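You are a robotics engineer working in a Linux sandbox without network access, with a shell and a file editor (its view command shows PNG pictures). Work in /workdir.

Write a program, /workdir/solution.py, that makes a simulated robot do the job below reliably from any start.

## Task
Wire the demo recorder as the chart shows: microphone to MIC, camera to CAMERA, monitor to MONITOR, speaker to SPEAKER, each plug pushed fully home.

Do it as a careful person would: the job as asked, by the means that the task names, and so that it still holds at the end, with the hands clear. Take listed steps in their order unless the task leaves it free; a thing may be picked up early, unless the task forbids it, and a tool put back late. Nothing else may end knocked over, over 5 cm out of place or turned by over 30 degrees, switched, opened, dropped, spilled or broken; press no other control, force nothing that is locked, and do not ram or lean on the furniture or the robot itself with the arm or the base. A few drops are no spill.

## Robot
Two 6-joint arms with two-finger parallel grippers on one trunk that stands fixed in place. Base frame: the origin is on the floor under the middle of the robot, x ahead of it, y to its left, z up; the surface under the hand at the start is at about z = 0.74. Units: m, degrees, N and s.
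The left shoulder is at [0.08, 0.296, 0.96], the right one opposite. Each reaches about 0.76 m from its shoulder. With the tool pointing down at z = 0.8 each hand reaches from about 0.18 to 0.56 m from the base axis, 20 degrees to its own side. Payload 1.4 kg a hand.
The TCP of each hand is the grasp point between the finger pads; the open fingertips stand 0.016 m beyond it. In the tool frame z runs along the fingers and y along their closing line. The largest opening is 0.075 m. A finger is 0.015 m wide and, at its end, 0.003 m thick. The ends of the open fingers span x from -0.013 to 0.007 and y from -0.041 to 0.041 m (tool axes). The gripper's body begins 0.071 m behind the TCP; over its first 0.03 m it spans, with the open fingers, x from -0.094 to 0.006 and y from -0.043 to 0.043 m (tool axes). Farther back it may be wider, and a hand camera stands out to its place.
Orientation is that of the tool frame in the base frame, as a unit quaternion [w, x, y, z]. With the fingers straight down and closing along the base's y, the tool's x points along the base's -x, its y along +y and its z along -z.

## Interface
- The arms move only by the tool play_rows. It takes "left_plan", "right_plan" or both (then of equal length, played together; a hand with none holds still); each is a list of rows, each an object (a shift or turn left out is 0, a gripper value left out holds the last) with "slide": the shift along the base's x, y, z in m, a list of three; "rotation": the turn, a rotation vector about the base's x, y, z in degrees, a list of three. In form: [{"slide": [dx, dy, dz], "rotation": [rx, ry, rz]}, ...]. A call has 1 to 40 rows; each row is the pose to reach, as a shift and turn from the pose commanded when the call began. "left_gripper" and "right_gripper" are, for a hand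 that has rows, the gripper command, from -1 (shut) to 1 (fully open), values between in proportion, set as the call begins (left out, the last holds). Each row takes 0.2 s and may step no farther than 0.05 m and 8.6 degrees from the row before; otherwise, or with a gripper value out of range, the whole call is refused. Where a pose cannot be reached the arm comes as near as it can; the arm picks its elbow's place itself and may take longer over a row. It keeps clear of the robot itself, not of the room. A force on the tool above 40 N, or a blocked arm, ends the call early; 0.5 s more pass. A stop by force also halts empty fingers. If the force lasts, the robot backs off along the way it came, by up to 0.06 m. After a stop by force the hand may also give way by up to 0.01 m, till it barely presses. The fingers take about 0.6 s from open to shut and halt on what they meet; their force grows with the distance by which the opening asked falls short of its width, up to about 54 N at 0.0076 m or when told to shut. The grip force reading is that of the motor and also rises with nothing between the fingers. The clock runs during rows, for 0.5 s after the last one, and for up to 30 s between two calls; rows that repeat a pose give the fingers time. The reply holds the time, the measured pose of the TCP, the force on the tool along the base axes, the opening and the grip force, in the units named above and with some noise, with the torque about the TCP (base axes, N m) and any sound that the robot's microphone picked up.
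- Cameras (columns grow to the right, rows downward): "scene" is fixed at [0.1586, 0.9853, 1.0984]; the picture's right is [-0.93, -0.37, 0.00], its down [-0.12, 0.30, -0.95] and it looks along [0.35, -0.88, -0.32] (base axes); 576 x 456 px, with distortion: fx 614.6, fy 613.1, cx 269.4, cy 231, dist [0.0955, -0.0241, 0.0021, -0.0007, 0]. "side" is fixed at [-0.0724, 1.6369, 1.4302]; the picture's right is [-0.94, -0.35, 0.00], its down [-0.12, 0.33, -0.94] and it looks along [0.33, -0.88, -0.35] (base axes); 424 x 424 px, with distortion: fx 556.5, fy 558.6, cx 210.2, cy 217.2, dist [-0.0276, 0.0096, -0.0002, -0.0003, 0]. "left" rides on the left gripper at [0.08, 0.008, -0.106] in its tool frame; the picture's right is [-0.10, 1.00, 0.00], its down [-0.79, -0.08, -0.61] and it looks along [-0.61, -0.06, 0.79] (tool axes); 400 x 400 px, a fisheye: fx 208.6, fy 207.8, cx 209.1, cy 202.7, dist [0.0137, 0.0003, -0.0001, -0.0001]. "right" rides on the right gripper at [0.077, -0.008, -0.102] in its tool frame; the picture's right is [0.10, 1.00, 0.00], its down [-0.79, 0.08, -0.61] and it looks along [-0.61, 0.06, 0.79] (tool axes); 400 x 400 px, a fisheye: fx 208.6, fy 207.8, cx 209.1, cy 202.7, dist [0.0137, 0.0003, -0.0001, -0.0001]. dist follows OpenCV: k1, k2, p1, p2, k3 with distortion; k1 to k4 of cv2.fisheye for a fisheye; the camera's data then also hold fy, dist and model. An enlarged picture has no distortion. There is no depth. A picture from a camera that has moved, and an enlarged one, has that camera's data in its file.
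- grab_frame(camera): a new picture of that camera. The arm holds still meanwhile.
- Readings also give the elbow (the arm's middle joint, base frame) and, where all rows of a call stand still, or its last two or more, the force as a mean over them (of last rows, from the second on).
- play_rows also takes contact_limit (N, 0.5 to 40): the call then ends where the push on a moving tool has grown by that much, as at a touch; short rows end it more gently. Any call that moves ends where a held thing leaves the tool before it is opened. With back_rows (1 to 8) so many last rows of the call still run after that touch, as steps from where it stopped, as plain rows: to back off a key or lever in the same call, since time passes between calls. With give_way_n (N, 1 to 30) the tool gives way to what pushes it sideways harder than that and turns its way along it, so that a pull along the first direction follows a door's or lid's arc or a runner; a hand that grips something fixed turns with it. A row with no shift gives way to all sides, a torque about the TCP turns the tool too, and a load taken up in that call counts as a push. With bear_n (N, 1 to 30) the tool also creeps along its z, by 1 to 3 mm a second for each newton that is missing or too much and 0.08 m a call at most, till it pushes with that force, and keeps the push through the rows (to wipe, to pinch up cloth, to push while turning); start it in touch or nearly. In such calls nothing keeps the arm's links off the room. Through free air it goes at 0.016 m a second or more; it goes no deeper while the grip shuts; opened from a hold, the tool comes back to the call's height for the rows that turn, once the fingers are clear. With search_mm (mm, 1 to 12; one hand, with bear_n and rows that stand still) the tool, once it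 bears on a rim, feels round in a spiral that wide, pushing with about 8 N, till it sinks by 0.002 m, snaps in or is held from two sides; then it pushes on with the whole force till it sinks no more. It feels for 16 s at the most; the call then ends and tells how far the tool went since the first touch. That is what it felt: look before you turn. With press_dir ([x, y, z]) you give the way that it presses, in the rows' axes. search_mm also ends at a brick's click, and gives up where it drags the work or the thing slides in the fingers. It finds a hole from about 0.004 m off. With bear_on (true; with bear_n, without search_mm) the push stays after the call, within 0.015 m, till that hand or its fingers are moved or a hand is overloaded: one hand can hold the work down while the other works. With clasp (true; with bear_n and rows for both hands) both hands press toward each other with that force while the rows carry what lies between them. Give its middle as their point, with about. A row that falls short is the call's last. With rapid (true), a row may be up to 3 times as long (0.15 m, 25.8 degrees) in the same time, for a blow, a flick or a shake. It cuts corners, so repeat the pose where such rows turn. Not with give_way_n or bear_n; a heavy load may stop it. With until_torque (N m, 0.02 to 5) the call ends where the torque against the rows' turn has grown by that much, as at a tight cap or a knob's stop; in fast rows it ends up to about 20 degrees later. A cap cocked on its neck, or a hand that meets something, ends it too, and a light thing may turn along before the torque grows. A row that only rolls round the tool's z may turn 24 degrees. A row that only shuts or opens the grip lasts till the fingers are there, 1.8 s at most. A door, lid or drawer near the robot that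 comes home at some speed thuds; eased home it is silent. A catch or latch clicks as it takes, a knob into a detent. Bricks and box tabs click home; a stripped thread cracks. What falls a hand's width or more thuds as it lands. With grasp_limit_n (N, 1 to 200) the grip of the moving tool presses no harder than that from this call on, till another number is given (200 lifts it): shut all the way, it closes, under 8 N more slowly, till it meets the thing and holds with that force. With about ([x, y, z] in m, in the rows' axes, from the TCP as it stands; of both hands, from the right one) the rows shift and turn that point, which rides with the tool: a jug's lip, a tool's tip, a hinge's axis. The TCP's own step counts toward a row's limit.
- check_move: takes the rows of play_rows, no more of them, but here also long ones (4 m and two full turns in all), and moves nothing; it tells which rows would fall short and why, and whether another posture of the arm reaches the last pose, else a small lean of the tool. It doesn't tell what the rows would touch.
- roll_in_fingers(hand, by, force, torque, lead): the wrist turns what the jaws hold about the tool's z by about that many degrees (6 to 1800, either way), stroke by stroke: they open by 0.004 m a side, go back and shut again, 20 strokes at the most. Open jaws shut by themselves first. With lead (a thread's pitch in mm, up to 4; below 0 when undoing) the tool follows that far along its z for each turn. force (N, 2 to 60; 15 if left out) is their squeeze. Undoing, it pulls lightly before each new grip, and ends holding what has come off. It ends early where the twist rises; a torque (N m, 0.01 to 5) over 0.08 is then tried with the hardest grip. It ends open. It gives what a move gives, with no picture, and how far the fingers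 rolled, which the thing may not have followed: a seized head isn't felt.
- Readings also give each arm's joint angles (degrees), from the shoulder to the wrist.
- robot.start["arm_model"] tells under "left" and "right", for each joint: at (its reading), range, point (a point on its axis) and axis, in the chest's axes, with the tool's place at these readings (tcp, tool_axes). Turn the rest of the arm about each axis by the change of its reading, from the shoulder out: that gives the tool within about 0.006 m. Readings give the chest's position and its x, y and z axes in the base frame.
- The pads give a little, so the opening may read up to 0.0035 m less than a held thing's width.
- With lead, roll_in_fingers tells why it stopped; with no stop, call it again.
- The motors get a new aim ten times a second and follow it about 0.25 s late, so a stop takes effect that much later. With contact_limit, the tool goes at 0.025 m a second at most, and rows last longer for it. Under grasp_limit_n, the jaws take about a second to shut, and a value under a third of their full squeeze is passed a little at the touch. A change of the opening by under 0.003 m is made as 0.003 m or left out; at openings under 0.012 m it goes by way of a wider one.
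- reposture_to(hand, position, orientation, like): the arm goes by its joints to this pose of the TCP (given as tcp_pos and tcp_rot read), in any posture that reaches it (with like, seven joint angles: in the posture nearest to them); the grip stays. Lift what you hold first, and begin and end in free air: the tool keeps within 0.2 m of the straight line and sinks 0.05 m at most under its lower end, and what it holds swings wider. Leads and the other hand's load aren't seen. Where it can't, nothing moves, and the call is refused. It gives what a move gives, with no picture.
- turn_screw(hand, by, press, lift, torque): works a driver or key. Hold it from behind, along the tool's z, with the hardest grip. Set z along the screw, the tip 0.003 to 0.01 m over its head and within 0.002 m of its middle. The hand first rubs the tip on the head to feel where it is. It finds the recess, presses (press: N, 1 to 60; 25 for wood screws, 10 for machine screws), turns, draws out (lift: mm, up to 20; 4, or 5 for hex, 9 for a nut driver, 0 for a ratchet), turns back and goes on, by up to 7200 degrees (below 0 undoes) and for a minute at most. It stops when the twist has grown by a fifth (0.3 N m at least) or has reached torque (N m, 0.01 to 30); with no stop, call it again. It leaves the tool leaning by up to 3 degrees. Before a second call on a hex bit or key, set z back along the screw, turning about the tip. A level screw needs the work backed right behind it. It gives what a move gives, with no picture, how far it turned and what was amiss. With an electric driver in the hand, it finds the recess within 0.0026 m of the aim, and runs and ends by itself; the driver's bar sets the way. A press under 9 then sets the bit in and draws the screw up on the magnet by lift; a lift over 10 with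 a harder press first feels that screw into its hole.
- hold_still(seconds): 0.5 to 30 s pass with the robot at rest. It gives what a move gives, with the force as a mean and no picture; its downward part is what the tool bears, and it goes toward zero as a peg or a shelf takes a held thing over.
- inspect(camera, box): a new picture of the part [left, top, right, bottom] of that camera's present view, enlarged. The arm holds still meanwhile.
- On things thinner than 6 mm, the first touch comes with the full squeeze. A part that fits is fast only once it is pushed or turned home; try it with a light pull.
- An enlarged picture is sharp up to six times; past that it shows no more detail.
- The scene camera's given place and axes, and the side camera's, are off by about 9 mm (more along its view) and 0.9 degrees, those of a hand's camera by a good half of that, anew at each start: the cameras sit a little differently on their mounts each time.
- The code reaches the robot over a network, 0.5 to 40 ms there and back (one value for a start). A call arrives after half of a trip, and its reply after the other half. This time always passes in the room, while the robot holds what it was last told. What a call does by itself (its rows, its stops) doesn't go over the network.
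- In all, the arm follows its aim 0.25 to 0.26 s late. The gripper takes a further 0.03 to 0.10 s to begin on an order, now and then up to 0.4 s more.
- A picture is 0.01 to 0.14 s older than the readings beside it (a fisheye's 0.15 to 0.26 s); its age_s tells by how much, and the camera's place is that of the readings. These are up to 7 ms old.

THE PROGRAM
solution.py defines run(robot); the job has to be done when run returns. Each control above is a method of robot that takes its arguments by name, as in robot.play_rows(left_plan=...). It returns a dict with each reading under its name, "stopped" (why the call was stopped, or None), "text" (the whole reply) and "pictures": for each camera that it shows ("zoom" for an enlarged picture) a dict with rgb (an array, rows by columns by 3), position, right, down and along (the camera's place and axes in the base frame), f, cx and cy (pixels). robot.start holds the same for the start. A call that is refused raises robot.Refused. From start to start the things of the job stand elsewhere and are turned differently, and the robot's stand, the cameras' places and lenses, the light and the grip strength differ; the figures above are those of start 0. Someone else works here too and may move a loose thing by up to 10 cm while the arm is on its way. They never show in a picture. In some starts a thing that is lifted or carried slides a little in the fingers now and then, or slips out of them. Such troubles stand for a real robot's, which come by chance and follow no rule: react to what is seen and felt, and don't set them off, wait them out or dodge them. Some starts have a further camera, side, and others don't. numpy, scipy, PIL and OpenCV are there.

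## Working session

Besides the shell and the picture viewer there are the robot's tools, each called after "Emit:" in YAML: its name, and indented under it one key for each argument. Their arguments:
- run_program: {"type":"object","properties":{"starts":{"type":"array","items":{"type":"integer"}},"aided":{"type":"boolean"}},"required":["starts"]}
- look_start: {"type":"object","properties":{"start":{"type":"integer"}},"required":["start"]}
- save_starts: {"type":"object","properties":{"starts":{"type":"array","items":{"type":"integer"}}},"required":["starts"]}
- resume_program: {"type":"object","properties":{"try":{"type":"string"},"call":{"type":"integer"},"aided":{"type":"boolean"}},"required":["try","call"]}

Start 0 reads:
clock: 0.0
left_tcp_pos: [0.3166, 0.2354, 0.9822]
left_tcp_rot: [0.0, 0.002, 1.0, -0.003]
left_force: [-0.1, -0.5, 0.3]
left_moment: [-0.02, 0.0, -0.01]
left_width: 0.075
left_finger_force: 0.0
left_joint angles: [12.0, 7.6, 0.0, 95.9, 76.4, 89.7, 11.8]
left_elbow: [0.1143, 0.289, 1.2221]
right_tcp_pos: [0.2858, -0.4217, 0.982]
right_tcp_rot: [-0.008, 0.004, 1.0, 0.002]
right_force: [-0.6, -0.3, -0.1]
right_moment: [0.0, -0.01, -0.04]
right_width: 0.075
right_finger_force: 0.0
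right_joint angles: [-24.2, 6.0, 0.0, 98.0, 76.9, 90.2, -23.7]
right_elbow: [0.103, -0.319, 1.2229]
chest position: [0.0002, 0.0, 0.9601]
chest axes: [[1.0, -0.0002, 0.0], [0.0002, 1.0, 0.0], [0.0, 0.0, 1.0]]
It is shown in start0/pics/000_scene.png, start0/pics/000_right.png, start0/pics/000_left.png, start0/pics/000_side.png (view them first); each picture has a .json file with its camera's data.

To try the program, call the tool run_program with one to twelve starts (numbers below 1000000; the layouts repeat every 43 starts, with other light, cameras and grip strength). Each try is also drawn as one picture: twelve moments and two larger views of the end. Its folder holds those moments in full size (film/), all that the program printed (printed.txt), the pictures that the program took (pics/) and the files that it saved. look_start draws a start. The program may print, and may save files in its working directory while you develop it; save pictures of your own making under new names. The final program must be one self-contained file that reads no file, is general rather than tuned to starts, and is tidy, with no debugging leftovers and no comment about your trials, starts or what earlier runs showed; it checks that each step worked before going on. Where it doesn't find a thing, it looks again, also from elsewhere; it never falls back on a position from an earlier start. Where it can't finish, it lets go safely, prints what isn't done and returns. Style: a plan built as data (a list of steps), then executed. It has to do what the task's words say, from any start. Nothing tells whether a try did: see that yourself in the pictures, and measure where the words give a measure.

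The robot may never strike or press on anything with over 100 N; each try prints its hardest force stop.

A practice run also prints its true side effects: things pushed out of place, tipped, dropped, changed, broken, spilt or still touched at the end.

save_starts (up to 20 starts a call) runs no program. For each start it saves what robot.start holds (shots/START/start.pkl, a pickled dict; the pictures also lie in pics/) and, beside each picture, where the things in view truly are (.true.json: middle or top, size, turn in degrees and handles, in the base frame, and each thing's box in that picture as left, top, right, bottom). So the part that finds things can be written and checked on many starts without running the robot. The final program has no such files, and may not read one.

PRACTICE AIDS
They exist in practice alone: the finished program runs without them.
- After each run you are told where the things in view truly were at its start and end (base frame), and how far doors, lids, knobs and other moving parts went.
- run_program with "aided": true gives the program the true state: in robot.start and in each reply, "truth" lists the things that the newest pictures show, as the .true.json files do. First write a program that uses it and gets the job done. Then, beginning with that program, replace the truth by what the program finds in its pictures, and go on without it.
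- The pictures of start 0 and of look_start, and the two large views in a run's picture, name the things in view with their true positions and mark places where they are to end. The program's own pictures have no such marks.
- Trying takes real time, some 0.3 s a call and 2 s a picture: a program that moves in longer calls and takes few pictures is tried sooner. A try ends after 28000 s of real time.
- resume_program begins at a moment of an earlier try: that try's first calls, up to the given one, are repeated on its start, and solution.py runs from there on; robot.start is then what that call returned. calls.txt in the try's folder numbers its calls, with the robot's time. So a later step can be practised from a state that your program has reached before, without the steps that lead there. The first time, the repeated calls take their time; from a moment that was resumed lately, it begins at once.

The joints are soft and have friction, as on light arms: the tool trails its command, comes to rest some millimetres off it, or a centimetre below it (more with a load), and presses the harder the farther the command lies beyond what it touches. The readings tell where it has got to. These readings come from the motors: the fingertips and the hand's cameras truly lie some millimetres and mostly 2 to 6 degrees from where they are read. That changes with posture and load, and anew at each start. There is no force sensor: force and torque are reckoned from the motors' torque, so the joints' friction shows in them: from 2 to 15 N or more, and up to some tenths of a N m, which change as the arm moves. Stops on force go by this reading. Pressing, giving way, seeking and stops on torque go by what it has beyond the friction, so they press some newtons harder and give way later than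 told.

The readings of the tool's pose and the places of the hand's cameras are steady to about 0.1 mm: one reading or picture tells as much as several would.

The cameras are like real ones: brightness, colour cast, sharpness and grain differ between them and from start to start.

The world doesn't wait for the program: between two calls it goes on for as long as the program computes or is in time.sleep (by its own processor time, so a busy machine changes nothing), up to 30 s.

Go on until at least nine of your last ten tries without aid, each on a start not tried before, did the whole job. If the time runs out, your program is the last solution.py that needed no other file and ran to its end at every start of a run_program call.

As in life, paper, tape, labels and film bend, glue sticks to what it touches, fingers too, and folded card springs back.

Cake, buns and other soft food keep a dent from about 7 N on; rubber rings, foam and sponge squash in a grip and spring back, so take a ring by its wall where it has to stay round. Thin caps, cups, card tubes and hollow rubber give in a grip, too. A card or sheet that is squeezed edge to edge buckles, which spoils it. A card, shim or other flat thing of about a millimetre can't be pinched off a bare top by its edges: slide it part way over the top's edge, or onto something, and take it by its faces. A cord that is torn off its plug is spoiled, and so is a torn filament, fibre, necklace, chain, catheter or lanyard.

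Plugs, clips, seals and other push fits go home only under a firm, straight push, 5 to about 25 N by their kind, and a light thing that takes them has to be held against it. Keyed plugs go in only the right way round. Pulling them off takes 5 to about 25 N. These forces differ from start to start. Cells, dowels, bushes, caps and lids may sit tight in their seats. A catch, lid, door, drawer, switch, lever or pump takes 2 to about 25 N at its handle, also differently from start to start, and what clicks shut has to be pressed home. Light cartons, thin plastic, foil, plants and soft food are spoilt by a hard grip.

```bash
cd /workdir; ls -laR . | head -50; for f in start0/pics/*.json; do echo $f; cat $f; echo; done; nproc; free -g; python3 -V; pip list 2>/dev/null
```

```text
.:
total 16
drwxr-xr-x  4 agent agent 4096 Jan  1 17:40 .
drwxr-xr-x 22 root  root  4096 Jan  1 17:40 ..
drwxr-xr-x  2 agent agent 4096 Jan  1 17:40 pics
drwxr-xr-x  3 agent agent 4096 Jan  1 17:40 start0

./pics:
total 8
drwxr-xr-x 2 agent agent 4096 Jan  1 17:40 .
drwxr-xr-x 4 agent agent 4096 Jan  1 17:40 ..

./start0:
total 12
drwxr-xr-x 3 agent agent 4096 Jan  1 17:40 .
drwxr-xr-x 4 agent agent 4096 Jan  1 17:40 ..
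drwxr-xr-x 2 agent agent 4096 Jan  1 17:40 pics

./start0/pics:
total 1236
drwxr-xr-x 2 agent agent   4096 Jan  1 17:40 .
drwxr-xr-x 3 agent agent   4096 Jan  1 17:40 ..
-rw-r--r-- 1 agent agent    275 Jan  1  1970 000_left.json
-rw-r--r-- 1 agent agent 234241 Jan  1  1970 000_left.png
-rw-r--r-- 1 agent agent    273 Jan  1  1970 000_right.json
-rw-r--r-- 1 agent agent 278585 Jan  1  1970 000_right.png
-rw-r--r-- 1 agent agent    278 Jan  1  1970 000_scene.json
-rw-r--r-- 1 agent agent 415252 Jan  1  1970 000_scene.png
-rw-r--r-- 1 agent agent    279 Jan  1  1970 000_side.json
-rw-r--r-- 1 agent agent 299216 Jan  1  1970 000_side.png
start0/pics/000_left.json
{"position": [0.2374, 0.2435, 1.0882], "right": [0.0998, 0.995, -0.0052], "down": [0.7866, -0.0758, 0.6128], "along": [0.6093, -0.0652, -0.7902], "f": 208.6, "cx": 209.1, "cy": 202.7, "fy": 207.8, "dist": [0.0137, 0.0003, -0.0001, -0.0001], "model": "fisheye", "age_s": 0.24}
start0/pics/000_right.json
{"position": [0.211, -0.4286, 1.0866], "right": [-0.0888, 0.9961, 0.005], "down": [0.7969, 0.068, 0.6002], "along": [0.5975, 0.0573, -0.7998], "f": 208.6, "cx": 209.1, "cy": 202.7, "fy": 207.8, "dist": [0.0137, 0.0003, -0.0001, -0.0001], "model": "fisheye", "age_s": 0.226}
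start0/pics/000_scene.json
{"position": [0.1586, 0.9853, 1.0984], "right": [-0.9283, -0.3719, 0.0], "down": [-0.1183, 0.2952, -0.9481], "along": [0.3526, -0.8801, -0.3181], "f": 614.6, "cx": 269.4, "cy": 231.0, "fy": 613.1, "dist": [0.0955, -0.0241, 0.0021, -0.0007, 0], "model": "radial", "age_s": 0.061}
start0/pics/000_side.json
{"position": [-0.0724, 1.6369, 1.4302], "right": [-0.9365, -0.3507, 0.0], "down": [-0.1217, 0.325, -0.9378], "along": [0.3289, -0.8783, -0.3471], "f": 556.5, "cx": 210.2, "cy": 217.2, "fy": 558.6, "dist": [-0.0276, 0.0096, -0.0002, -0.0003, 0], "model": "radial", "age_s": 0.107}
2
               total        used        free      shared  buff/cache   available
Mem:               3           0           3           0           0           3
Swap:              0           0           0
Python 3.13.15
```

View /workdir/start0/pics/000_scene.png

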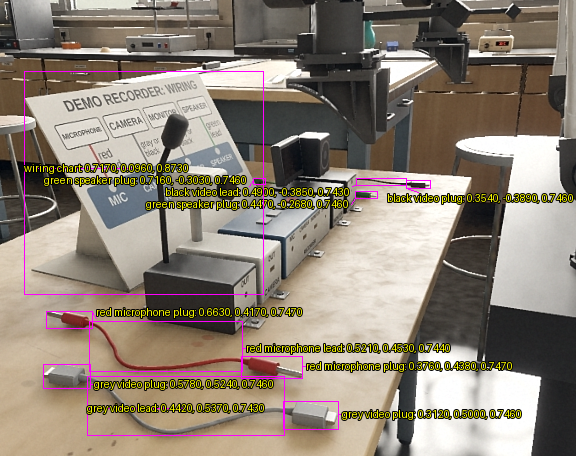

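View /workdir/start0/pics/000_right.png

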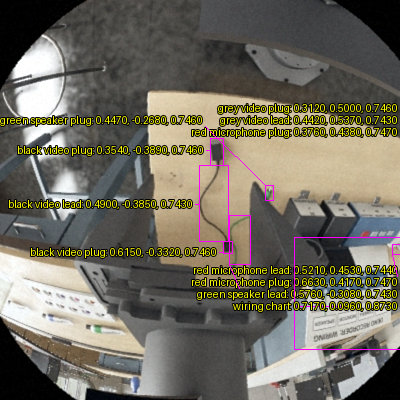

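View /workdir/start0/pics/000_left.png

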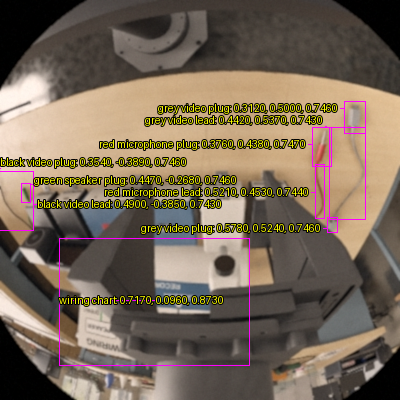

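View /workdir/start0/pics/000_side.png

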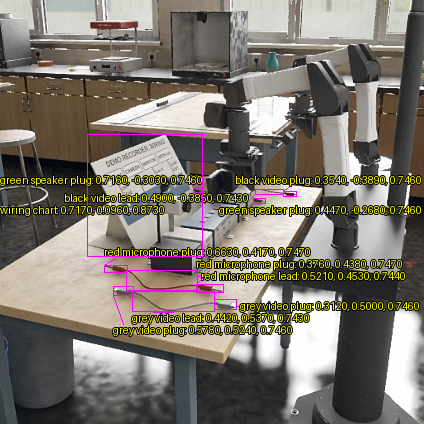

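Emit:
save_starts:
  starts: [0,1,2,3,4,5,6,7,8,9,10,11,12,13,14,15,16,17,18,19]

```text
shots/0: start.pkl, pics/000_scene.true.json, pics/000_right.true.json, pics/000_left.true.json, pics/000_side.true.json
shots/1: start.pkl, pics/000_scene.true.json, pics/000_right.true.json, pics/000_left.true.json, pics/000_side.true.json
shots/2: start.pkl, pics/000_scene.true.json, pics/000_right.true.json, pics/000_left.true.json, pics/000_side.true.json
shots/3: start.pkl, pics/000_scene.true.json, pics/000_right.true.json, pics/000_left.true.json, pics/000_side.true.json
shots/4: start.pkl, pics/000_scene.true.json, pics/000_right.true.json, pics/000_left.true.json, pics/000_side.true.json
shots/5: start.pkl, pics/000_scene.true.json, pics/000_right.true.json, pics/000_left.true.json, pics/000_side.true.json
shots/6: start.pkl, pics/000_scene.true.json, pics/000_right.true.json, pics/000_left.true.json, pics/000_side.true.json
shots/7: start.pkl, pics/000_scene.true.json, pics/000_right.true.json, pics/000_left.true.json, pics/000_side.true.json
shots/8: start.pkl, pics/000_scene.true.json, pics/000_right.true.json, pics/000_left.true.json, pics/000_side.true.json
shots/9: start.pkl, pics/000_scene.true.json, pics/000_right.true.json, pics/000_left.true.json, pics/000_side.true.json
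shots/10: start.pkl, pics/000_scene.true.json, pics/000_right.true.json, pics/000_left.true.json, pics/000_side.true.json
shots/11: start.pkl, pics/000_scene.true.json, pics/000_right.true.json, pics/000_left.true.json, pics/000_side.true.json
shots/12: start.pkl, pics/000_scene.true.json, pics/000_right.true.json, pics/000_left.true.json, pics/000_side.true.json
shots/13: start.pkl, pics/000_scene.true.json, pics/000_right.true.json, pics/000_left.true.json, pics/000_side.true.json
shots/14: start.pkl, pics/000_scene.true.json, pics/000_right.true.json, pics/000_left.true.json, pics/000_side.true.json
shots/15: start.pkl, pics/000_scene.true.json, pics/000_right.true.json, pics/000_left.true.json, pics/000_side.true.json
shots/16: start.pkl, pics/000_scene.true.json, pics/000_right.true.json, pics/000_left.true.json, pics/000_side.true.json
shots/17: start.pkl, pics/000_scene.true.json, pics/000_right.true.json, pics/000_left.true.json, pics/000_side.true.json
shots/18: start.pkl, pics/000_scene.true.json, pics/000_right.true.json, pics/000_left.true.json, pics/000_side.true.json
shots/19: start.pkl, pics/000_scene.true.json, pics/000_right.true.json, pics/000_left.true.json, pics/000_side.true.json
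```

```bash
cd /workdir; python3 -c "
import numpy, scipy, cv2, PIL
print(numpy.__version__, scipy.__version__, cv2.__version__, PIL.__version__)
"; python3 -c "import matplotlib" ; python3 -c "import torch"; python3 -c "import sklearn"; python3 -c "import mujoco"; which gcc g++ cc; ls shots shots/0 shots/0/*
```

```text
2.3.5 1.16.1 4.12.0 12.3.0
shots/0/start.pkl

shots:
0
1
10
11
12
13
14
15
16
17
18
19
2
3
4
5
6
7
8
9

shots/0:
pics
start.pkl

shots/0/pics:
000_left.json
000_left.png
000_left.true.json
000_right.json
000_right.png
000_right.true.json
000_scene.json
000_scene.png
000_scene.true.json
000_side.json
000_side.png
000_side.true.jsonTraceback (most recent call last):
  File "<string>", line 1, in <module>
    import matplotlib
ModuleNotFoundError: No module named 'matplotlib'
Traceback (most recent call last):
  File "<string>", line 1, in <module>
    import torch
ModuleNotFoundError: No module named 'torch'
Traceback (most recent call last):
  File "<string>", line 1, in <module>
    import sklearn
ModuleNotFoundError: No module named 'sklearn'
which: no gcc in (/usr/local/sbin:/usr/local/bin:/usr/sbin:/usr/bin:/sbin:/bin)
which: no g++ in (/usr/local/sbin:/usr/local/bin:/usr/sbin:/usr/bin:/sbin:/bin)
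which: no cc in (/usr/local/sbin:/usr/local/bin:/usr/sbin:/usr/bin:/sbin:/bin)
```

```bash
cd /workdir; cat shots/0/pics/000_scene.true.json; echo; cat shots/0/pics/000_right.true.json; echo; python3 -c "
import pickle
d=pickle.load(open('shots/0/start.pkl','rb'))
for k,v in d.items():
    if k=='pictures':
        for c,p in v.items(): print(c,{a:(b if a!='rgb' else b.shape) for a,b in p.items()})
    else: print(k,':',v)
"
```

```text
{"time_s": 0.0, "things": [{"name": "red microphone lead", "centre": [0.521, 0.453, 0.744], "corners": [[0.629, 0.419, 0.747], [0.409, 0.436, 0.747], [0.409, 0.436, 0.747], [0.629, 0.419, 0.747]], "top_z": 0.747, "box": [89, 321, 242, 371]}, {"name": "red microphone plug", "centre": [0.376, 0.438, 0.747], "size": [0.015, 0.015, 0.072], "yaw": 86.0, "tilt": 90, "foot_top_z": [0.74, 0.755], "box": [241, 356, 302, 378]}, {"name": "red microphone plug", "centre": [0.663, 0.417, 0.747], "size": [0.015, 0.015, 0.072], "yaw": -94.0, "tilt": 90, "foot_top_z": [0.74, 0.755], "box": [46, 311, 92, 328]}, {"name": "grey video lead", "centre": [0.442, 0.537, 0.743], "corners": [[0.554, 0.522, 0.746], [0.554, 0.522, 0.746], [0.335, 0.502, 0.746], [0.335, 0.502, 0.746]], "top_z": 0.746, "box": [87, 376, 284, 435]}, {"name": "grey video plug", "centre": [0.312, 0.5, 0.746], "size": [0.021, 0.012, 0.051], "yaw": 95.0, "tilt": 90, "foot_top_z": [0.74, 0.752], "box": [283, 401, 338, 429]}, {"name": "grey video plug", "centre": [0.578, 0.524, 0.746], "size": [0.021, 0.012, 0.051], "yaw": -85.0, "tilt": 90, "foot_top_z": [0.74, 0.752], "box": [43, 364, 90, 388]}, {"name": "black video lead", "centre": [0.49, -0.385, 0.743], "corners": [[0.592, -0.337, 0.746], [0.592, -0.337, 0.746], [0.377, -0.384, 0.746], [0.377, -0.384, 0.746]], "top_z": 0.746, "box": [356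, 178, 406, 185]}, {"name": "black video plug", "centre": [0.354, -0.389, 0.746], "size": [0.021, 0.012, 0.051], "yaw": 102.0, "tilt": 90, "foot_top_z": [0.74, 0.752], "box": [406, 180, 430, 188]}, {"name": "black video plug", "centre": [0.615, -0.332, 0.746], "size": [0.021, 0.012, 0.051], "yaw": -78.0, "tilt": 90, "foot_top_z": [0.74, 0.752]}, {"name": "green speaker lead", "centre": [0.576, -0.308, 0.743], "corners": [[0.691, -0.3, 0.746], [0.473, -0.271, 0.746], [0.473, -0.271, 0.746], [0.691, -0.3, 0.746]], "top_z": 0.746}, {"name": "green speaker plug", "centre": [0.447, -0.268, 0.746], "size": [0.012, 0.012, 0.056], "yaw": 83.0, "tilt": 90, "foot_top_z": [0.74, 0.752], "box": [355, 191, 377, 198]}, {"name": "green speaker plug", "centre": [0.716, -0.303, 0.746], "size": [0.012, 0.012, 0.056], "yaw": -97.0, "tilt": 90, "foot_top_z": [0.74, 0.753], "box": [253, 178, 265, 184]}, {"name": "wiring chart", "centre": [0.717, 0.096, 0.873], "size": [0.42, 0.193, 0.265], "yaw": -96.0, "tilt": 0, "foot_top_z": [0.74, 1.005], "box": [24, 71, 263, 294]}]}
{"time_s": 0.0, "things": [{"name": "red microphone lead", "centre": [0.521, 0.453, 0.744], "corners": [[0.629, 0.419, 0.747], [0.409, 0.436, 0.747], [0.409, 0.436, 0.747], [0.629, 0.419, 0.747]], "top_z": 0.747, "box": [425, 200, 432, 213]}, {"name": "red microphone plug", "centre": [0.376, 0.438, 0.747], "size": [0.015, 0.015, 0.072], "yaw": 86.0, "tilt": 90, "foot_top_z": [0.74, 0.755], "box": [431, 183, 442, 201]}, {"name": "red microphone plug", "centre": [0.663, 0.417, 0.747], "size": [0.015, 0.015, 0.072], "yaw": -94.0, "tilt": 90, "foot_top_z": [0.74, 0.755], "box": [392, 244, 402, 254]}, {"name": "grey video lead", "centre": [0.442, 0.537, 0.743], "corners": [[0.554, 0.522, 0.746], [0.554, 0.522, 0.746], [0.335, 0.502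, 0.746], [0.335, 0.502, 0.746]], "top_z": 0.746, "box": [430, 183, 447, 218]}, {"name": "grey video plug", "centre": [0.312, 0.5, 0.746], "size": [0.021, 0.012, 0.051], "yaw": 95.0, "tilt": 90, "foot_top_z": [0.74, 0.752], "box": [446, 176, 450, 186]}, {"name": "grey video plug", "centre": [0.578, 0.524, 0.746], "size": [0.021, 0.012, 0.051], "yaw": -85.0, "tilt": 90, "foot_top_z": [0.74, 0.752]}, {"name": "black video lead", "centre": [0.49, -0.385, 0.743], "corners": [[0.592, -0.337, 0.746], [0.592, -0.337, 0.746], [0.377, -0.384, 0.746], [0.377, -0.384, 0.746]], "top_z": 0.746, "box": [199, 165, 228, 241]}, {"name": "black video plug", "centre": [0.354, -0.389, 0.746], "size": [0.021, 0.012, 0.051], "yaw": 102.0, "tilt": 90, "foot_top_z": [0.74, 0.752], "box": [210, 138, 223, 165]}, {"name": "black video plug", "centre": [0.615, -0.332, 0.746], "size": [0.021, 0.012, 0.051], "yaw": -78.0, "tilt": 90, "foot_top_z": [0.74, 0.752], "box": [223, 241, 232, 253]}, {"name": "green speaker lead", "centre": [0.576, -0.308, 0.743], "corners": [[0.691, -0.3, 0.746], [0.473, -0.271, 0.746], [0.473, -0.271, 0.746], [0.691, -0.3, 0.746]], "top_z": 0.746, "box": [229, 215, 250, 264]}, {"name": "green speaker plug", "centre": [0.447, -0.268, 0.746], "size": [0.012, 0.012, 0.056], "yaw": 83.0, "tilt": 90, "foot_top_z": [0.74, 0.752], "box": [265, 185, 273, 200]}, {"name": "green speaker plug", "centre": [0.716, -0.303, 0.746], "size": [0.012, 0.012, 0.056], "yaw": -97.0, "tilt": 90, "foot_top_z": [0.74, 0.753]}, {"name": "wiring chart", "centre": [0.717, 0.096, 0.873], "size": [0.42, 0.193, 0.265], "yaw": -96.0, "tilt": 0, "foot_top_z": [0.74, 1.005], "box": [294, 237, 406, 349]}]}
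stopped : None
text : clock: 0.0
left_tcp_pos: [0.3166, 0.2354, 0.9822]
left_tcp_rot: [0.0, 0.002, 1.0, -0.003]
left_force: [-0.1, -0.5, 0.3]
left_moment: [-0.02, 0.0, -0.01]
left_width: 0.075
left_finger_force: 0.0
left_joint angles: [12.0, 7.6, 0.0, 95.9, 76.4, 89.7, 11.8]
left_elbow: [0.1143, 0.289, 1.2221]
right_tcp_pos: [0.2858, -0.4217, 0.982]
right_tcp_rot: [-0.008, 0.004, 1.0, 0.002]
right_force: [-0.6, -0.3, -0.1]
right_moment: [0.0, -0.01, -0.04]
right_width: 0.075
right_finger_force: 0.0
right_joint angles: [-24.2, 6.0, 0.0, 98.0, 76.9, 90.2, -23.7]
right_elbow: [0.103, -0.319, 1.2229]
chest position: [0.0002, 0.0, 0.9601]
chest axes: [[1.0, -0.0002, 0.0], [0.0002, 1.0, 0.0], [0.0, 0.0, 1.0]]
clock : 0.0
left_tcp_pos : [0.3166, 0.2354, 0.9822]
left_tcp_rot : [0.0, 0.002, 1.0, -0.003]
left_force : [-0.1, -0.5, 0.3]
left_moment : [-0.02, 0.0, -0.01]
left_width : 0.075
left_finger_force : 0.0
left_joint angles : [12.0, 7.6, 0.0, 95.9, 76.4, 89.7, 11.8]
left_elbow : [0.1143, 0.289, 1.2221]
right_tcp_pos : [0.2858, -0.4217, 0.982]
right_tcp_rot : [-0.008, 0.004, 1.0, 0.002]
right_force : [-0.6, -0.3, -0.1]
right_moment : [0.0, -0.01, -0.04]
right_width : 0.075
right_finger_force : 0.0
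right_joint angles : [-24.2, 6.0, 0.0, 98.0, 76.9, 90.2, -23.7]
right_elbow : [0.103, -0.319, 1.2229]
chest position : [0.0002, 0.0, 0.9601]
chest axes : [[1.0, -0.0002, 0.0], [0.0002, 1.0, 0.0], [0.0, 0.0, 1.0]]
scene {'position': array([0.1586, 0.9853, 1.0984]), 'right': array([-0.9283, -0.3719,  0.    ]), 'down': array([-0.1183,  0.2952, -0.9481]), 'along': array([ 0.3526, -0.8801, -0.3181]), 'f': 614.6, 'cx': 269.4, 'cy': 231.0, 'fy': 613.1, 'dist': array([ 0.0955, -0.0241,  0.0021, -0.0007,  0.    ]), 'model': 'radial', 'age_s': 0.061, 'rgb': (456, 576, 3)}
right {'position': array([ 0.211 , -0.4286,  1.0866]), 'right': array([-0.0888,  0.9961,  0.005 ]), 'down': array([0.7969, 0.068 , 0.6002]), 'along': array([ 0.5975,  0.0573, -0.7998]), 'f': 208.6, 'cx': 209.1, 'cy': 202.7, 'fy': 207.8, 'dist': array([ 0.0137,  0.0003, -0.0001, -0.0001]), 'model': 'fisheye', 'age_s': 0.226, 'rgb': (400, 400, 3)}
left {'position': array([0.2374, 0.2435, 1.0882]), 'right': array([ 0.0998,  0.995 , -0.0052]), 'down': array([ 0.7866, -0.0758,  0.6128]), 'along': array([ 0.6093, -0.0652, -0.7902]), 'f': 208.6, 'cx': 209.1, 'cy': 202.7, 'fy': 207.8, 'dist': array([ 0.0137,  0.0003, -0.0001, -0.0001]), 'model': 'fisheye', 'age_s': 0.24, 'rgb': (400, 400, 3)}
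side {'position': array([-0.0724,  1.6369,  1.4302]), 'right': array([-0.9365, -0.3507,  0.    ]), 'down': array([-0.1217,  0.325 , -0.9378]), 'along': array([ 0.3289, -0.8783, -0.3471]), 'f': 556.5, 'cx': 210.2, 'cy': 217.2, 'fy': 558.6, 'dist': array([-0.0276,  0.0096, -0.0002, -0.0003,  0.    ]), 'model': 'radial', 'age_s': 0.107, 'rgb': (424, 424, 3)}
arm_model : {'left': {'at': [11.97, 7.62, 0.0, 95.93, 76.38, 89.71, 11.83], 'range': [[-148.0, 173.0], [-88.0, 118.0], [0.0, 0.0], [2.0, 175.0], [-88.0, 88.0], [2.0, 178.0], [-118.0, 118.0]], 'point': [[0.06, 0.3, -0.0409], [0.0796, 0.2958, 0.0], [0.0796, 0.2958, 0.0], [0.1138, 0.2886, 0.2617], [0.3606, 0.2362, 0.2626], [0.3993, 0.2281, 0.1886], [0.3607, 0.2361, 0.1533]], 'axis': [[0.0, 0.0, -1.0], [0.2074, 0.9783, 0.0], [0.0, 0.0, 0.0], [0.2074, 0.9783, 0.0], [0.2074, 0.9783, 0.0], [0.9783, -0.2074, 0.0011], [0.0, 0.0052, 1.0]], 'slides': [False, False, False, False, False, False, False], 'tcp': [0.3167, 0.2355, 0.0223], 'tool_axes': [[-1.0, 0.0025, 0.0], [0.0025, 1.0, -0.0052], [0.0, -0.0052, -1.0]]}, 'right': {'at': [-24.22, 5.98, 0.0, 98.0, 76.91, 90.18, -23.71], 'range': [[-148.0, 173.0], [-88.0, 118.0], [0.0, 0.0], [2.0, 175.0], [-88.0, 88.0], [2.0, 178.0], [-118.0, 118.0]], 'point': [[0.06, -0.3, -0.0409], [0.0782, -0.3082, 0.0], [0.0782, -0.3082, 0.0], [0.1034, -0.3195, 0.2626], [0.3334, -0.4229, 0.2616], [0.3683, -0.4387, 0.187], [0.3318, -0.4224, 0.1523]], 'axis': [[0.0, 0.0, 1.0], [0.4102, 0.912, 0.0], [0.0, 0.0, 0.0], [0.4102, 0.912, 0.0], [0.4102, 0.912, 0.0], [-0.9119, 0.4102, 0.0156], [-0.0156, 0.0035, -0.9999]], 'slides': [False, False, False, False, False, False, False], 'tcp': [0.2857, -0.4215, 0.022], 'tool_axes': [[-0.9998, 0.0088, 0.0156], [0.0089, 1.0, 0.0033], [-0.0156, 0.0035, -0.9999]]}}
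```

Emit:
save_starts:
  starts: [20,21,22,23,24,25,26,27,28,29,30,31,32,33,34,35,36,37,38,39]

```text
shots/20: start.pkl, pics/000_scene.true.json, pics/000_right.true.json, pics/000_left.true.json, pics/000_side.true.json
shots/21: start.pkl, pics/000_scene.true.json, pics/000_right.true.json, pics/000_left.true.json, pics/000_side.true.json
shots/22: start.pkl, pics/000_scene.true.json, pics/000_right.true.json, pics/000_left.true.json, pics/000_side.true.json
shots/23: start.pkl, pics/000_scene.true.json, pics/000_right.true.json, pics/000_left.true.json, pics/000_side.true.json
shots/24: start.pkl, pics/000_scene.true.json, pics/000_right.true.json, pics/000_left.true.json, pics/000_side.true.json
shots/25: start.pkl, pics/000_scene.true.json, pics/000_right.true.json, pics/000_left.true.json, pics/000_side.true.json
shots/26: start.pkl, pics/000_scene.true.json, pics/000_right.true.json, pics/000_left.true.json, pics/000_side.true.json
shots/27: start.pkl, pics/000_scene.true.json, pics/000_right.true.json, pics/000_left.true.json, pics/000_side.true.json
shots/28: start.pkl, pics/000_scene.true.json, pics/000_right.true.json, pics/000_left.true.json, pics/000_side.true.json
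shots/29: start.pkl, pics/000_scene.true.json, pics/000_right.true.json, pics/000_left.true.json, pics/000_side.true.json
shots/30: start.pkl, pics/000_scene.true.json, pics/000_right.true.json, pics/000_left.true.json, pics/000_side.true.json
shots/31: start.pkl, pics/000_scene.true.json, pics/000_right.true.json, pics/000_left.true.json, pics/000_side.true.json
shots/32: start.pkl, pics/000_scene.true.json, pics/000_right.true.json, pics/000_left.true.json, pics/000_side.true.json
shots/33: start.pkl, pics/000_scene.true.json, pics/000_right.true.json, pics/000_left.true.json, pics/000_side.true.json
shots/34: start.pkl, pics/000_scene.true.json, pics/000_right.true.json, pics/000_left.true.json, pics/000_side.true.json
shots/35: start.pkl, pics/000_scene.true.json, pics/000_right.true.json, pics/000_left.true.json, pics/000_side.true.json
shots/36: start.pkl, pics/000_scene.true.json, pics/000_right.true.json, pics/000_left.true.json, pics/000_side.true.json
shots/37: start.pkl, pics/000_scene.true.json, pics/000_right.true.json, pics/000_left.true.json, pics/000_side.true.json
shots/38: start.pkl, pics/000_scene.true.json, pics/000_right.true.json, pics/000_left.true.json, pics/000_side.true.json
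shots/39: start.pkl, pics/000_scene.true.json, pics/000_right.true.json, pics/000_left.true.json, pics/000_side.true.json
```

```bash
cd /workdir; mkdir -p tools out; cat > tools/montage.py <<'E'
import sys, cv2, numpy as np
def montage(ims, cols, out, scale=1.0, labels=None):
    ims=[cv2.imread(i) if isinstance(i,str) else i for i in ims]
    h=max(i.shape[0] for i in ims); w=max(i.shape[1] for i in ims)
    rows=(len(ims)+cols-1)//cols
    M=np.zeros((rows*h,cols*w,3),np.uint8)
    for k,i in enumerate(ims):
        if i.ndim==2: i=np.dstack([i]*3)
        r,c=divmod(k,cols); M[r*h:r*h+i.shape[0],c*w:c*w+i.shape[1]]=i
        if labels: cv2.putText(M,str(labels[k]),(c*w+4,r*h+16),0,0.55,(0,255,255),2)
    if scale!=1: M=cv2.resize(M,None,fx=scale,fy=scale,interpolation=cv2.INTER_AREA if scale<1 else cv2.INTER_CUBIC)
    cv2.imwrite(out,M)
if __name__=='__main__':
    out=sys.argv[1]; cols=int(sys.argv[2]); sc=float(sys.argv[3])
    montage(sys.argv[4:],cols,out,sc,[s.split('/')[-1][:-4] for s in sys.argv[4:]])
E
python3 -c "
import sys; sys.path.insert(0,'tools')
from montage import *
montage([f'shots/{i}/pics/000_scene.png' for i in range(9)],3,'out/m1.png',1,list(range(9)))
montage([f'shots/{i}/pics/000_{c}.png' for i in range(6) for c in ('right','left')],4,'out/m2.png',1,[i for i in range(6) for c in 'ab'])
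"
```

```text
(no output)
```

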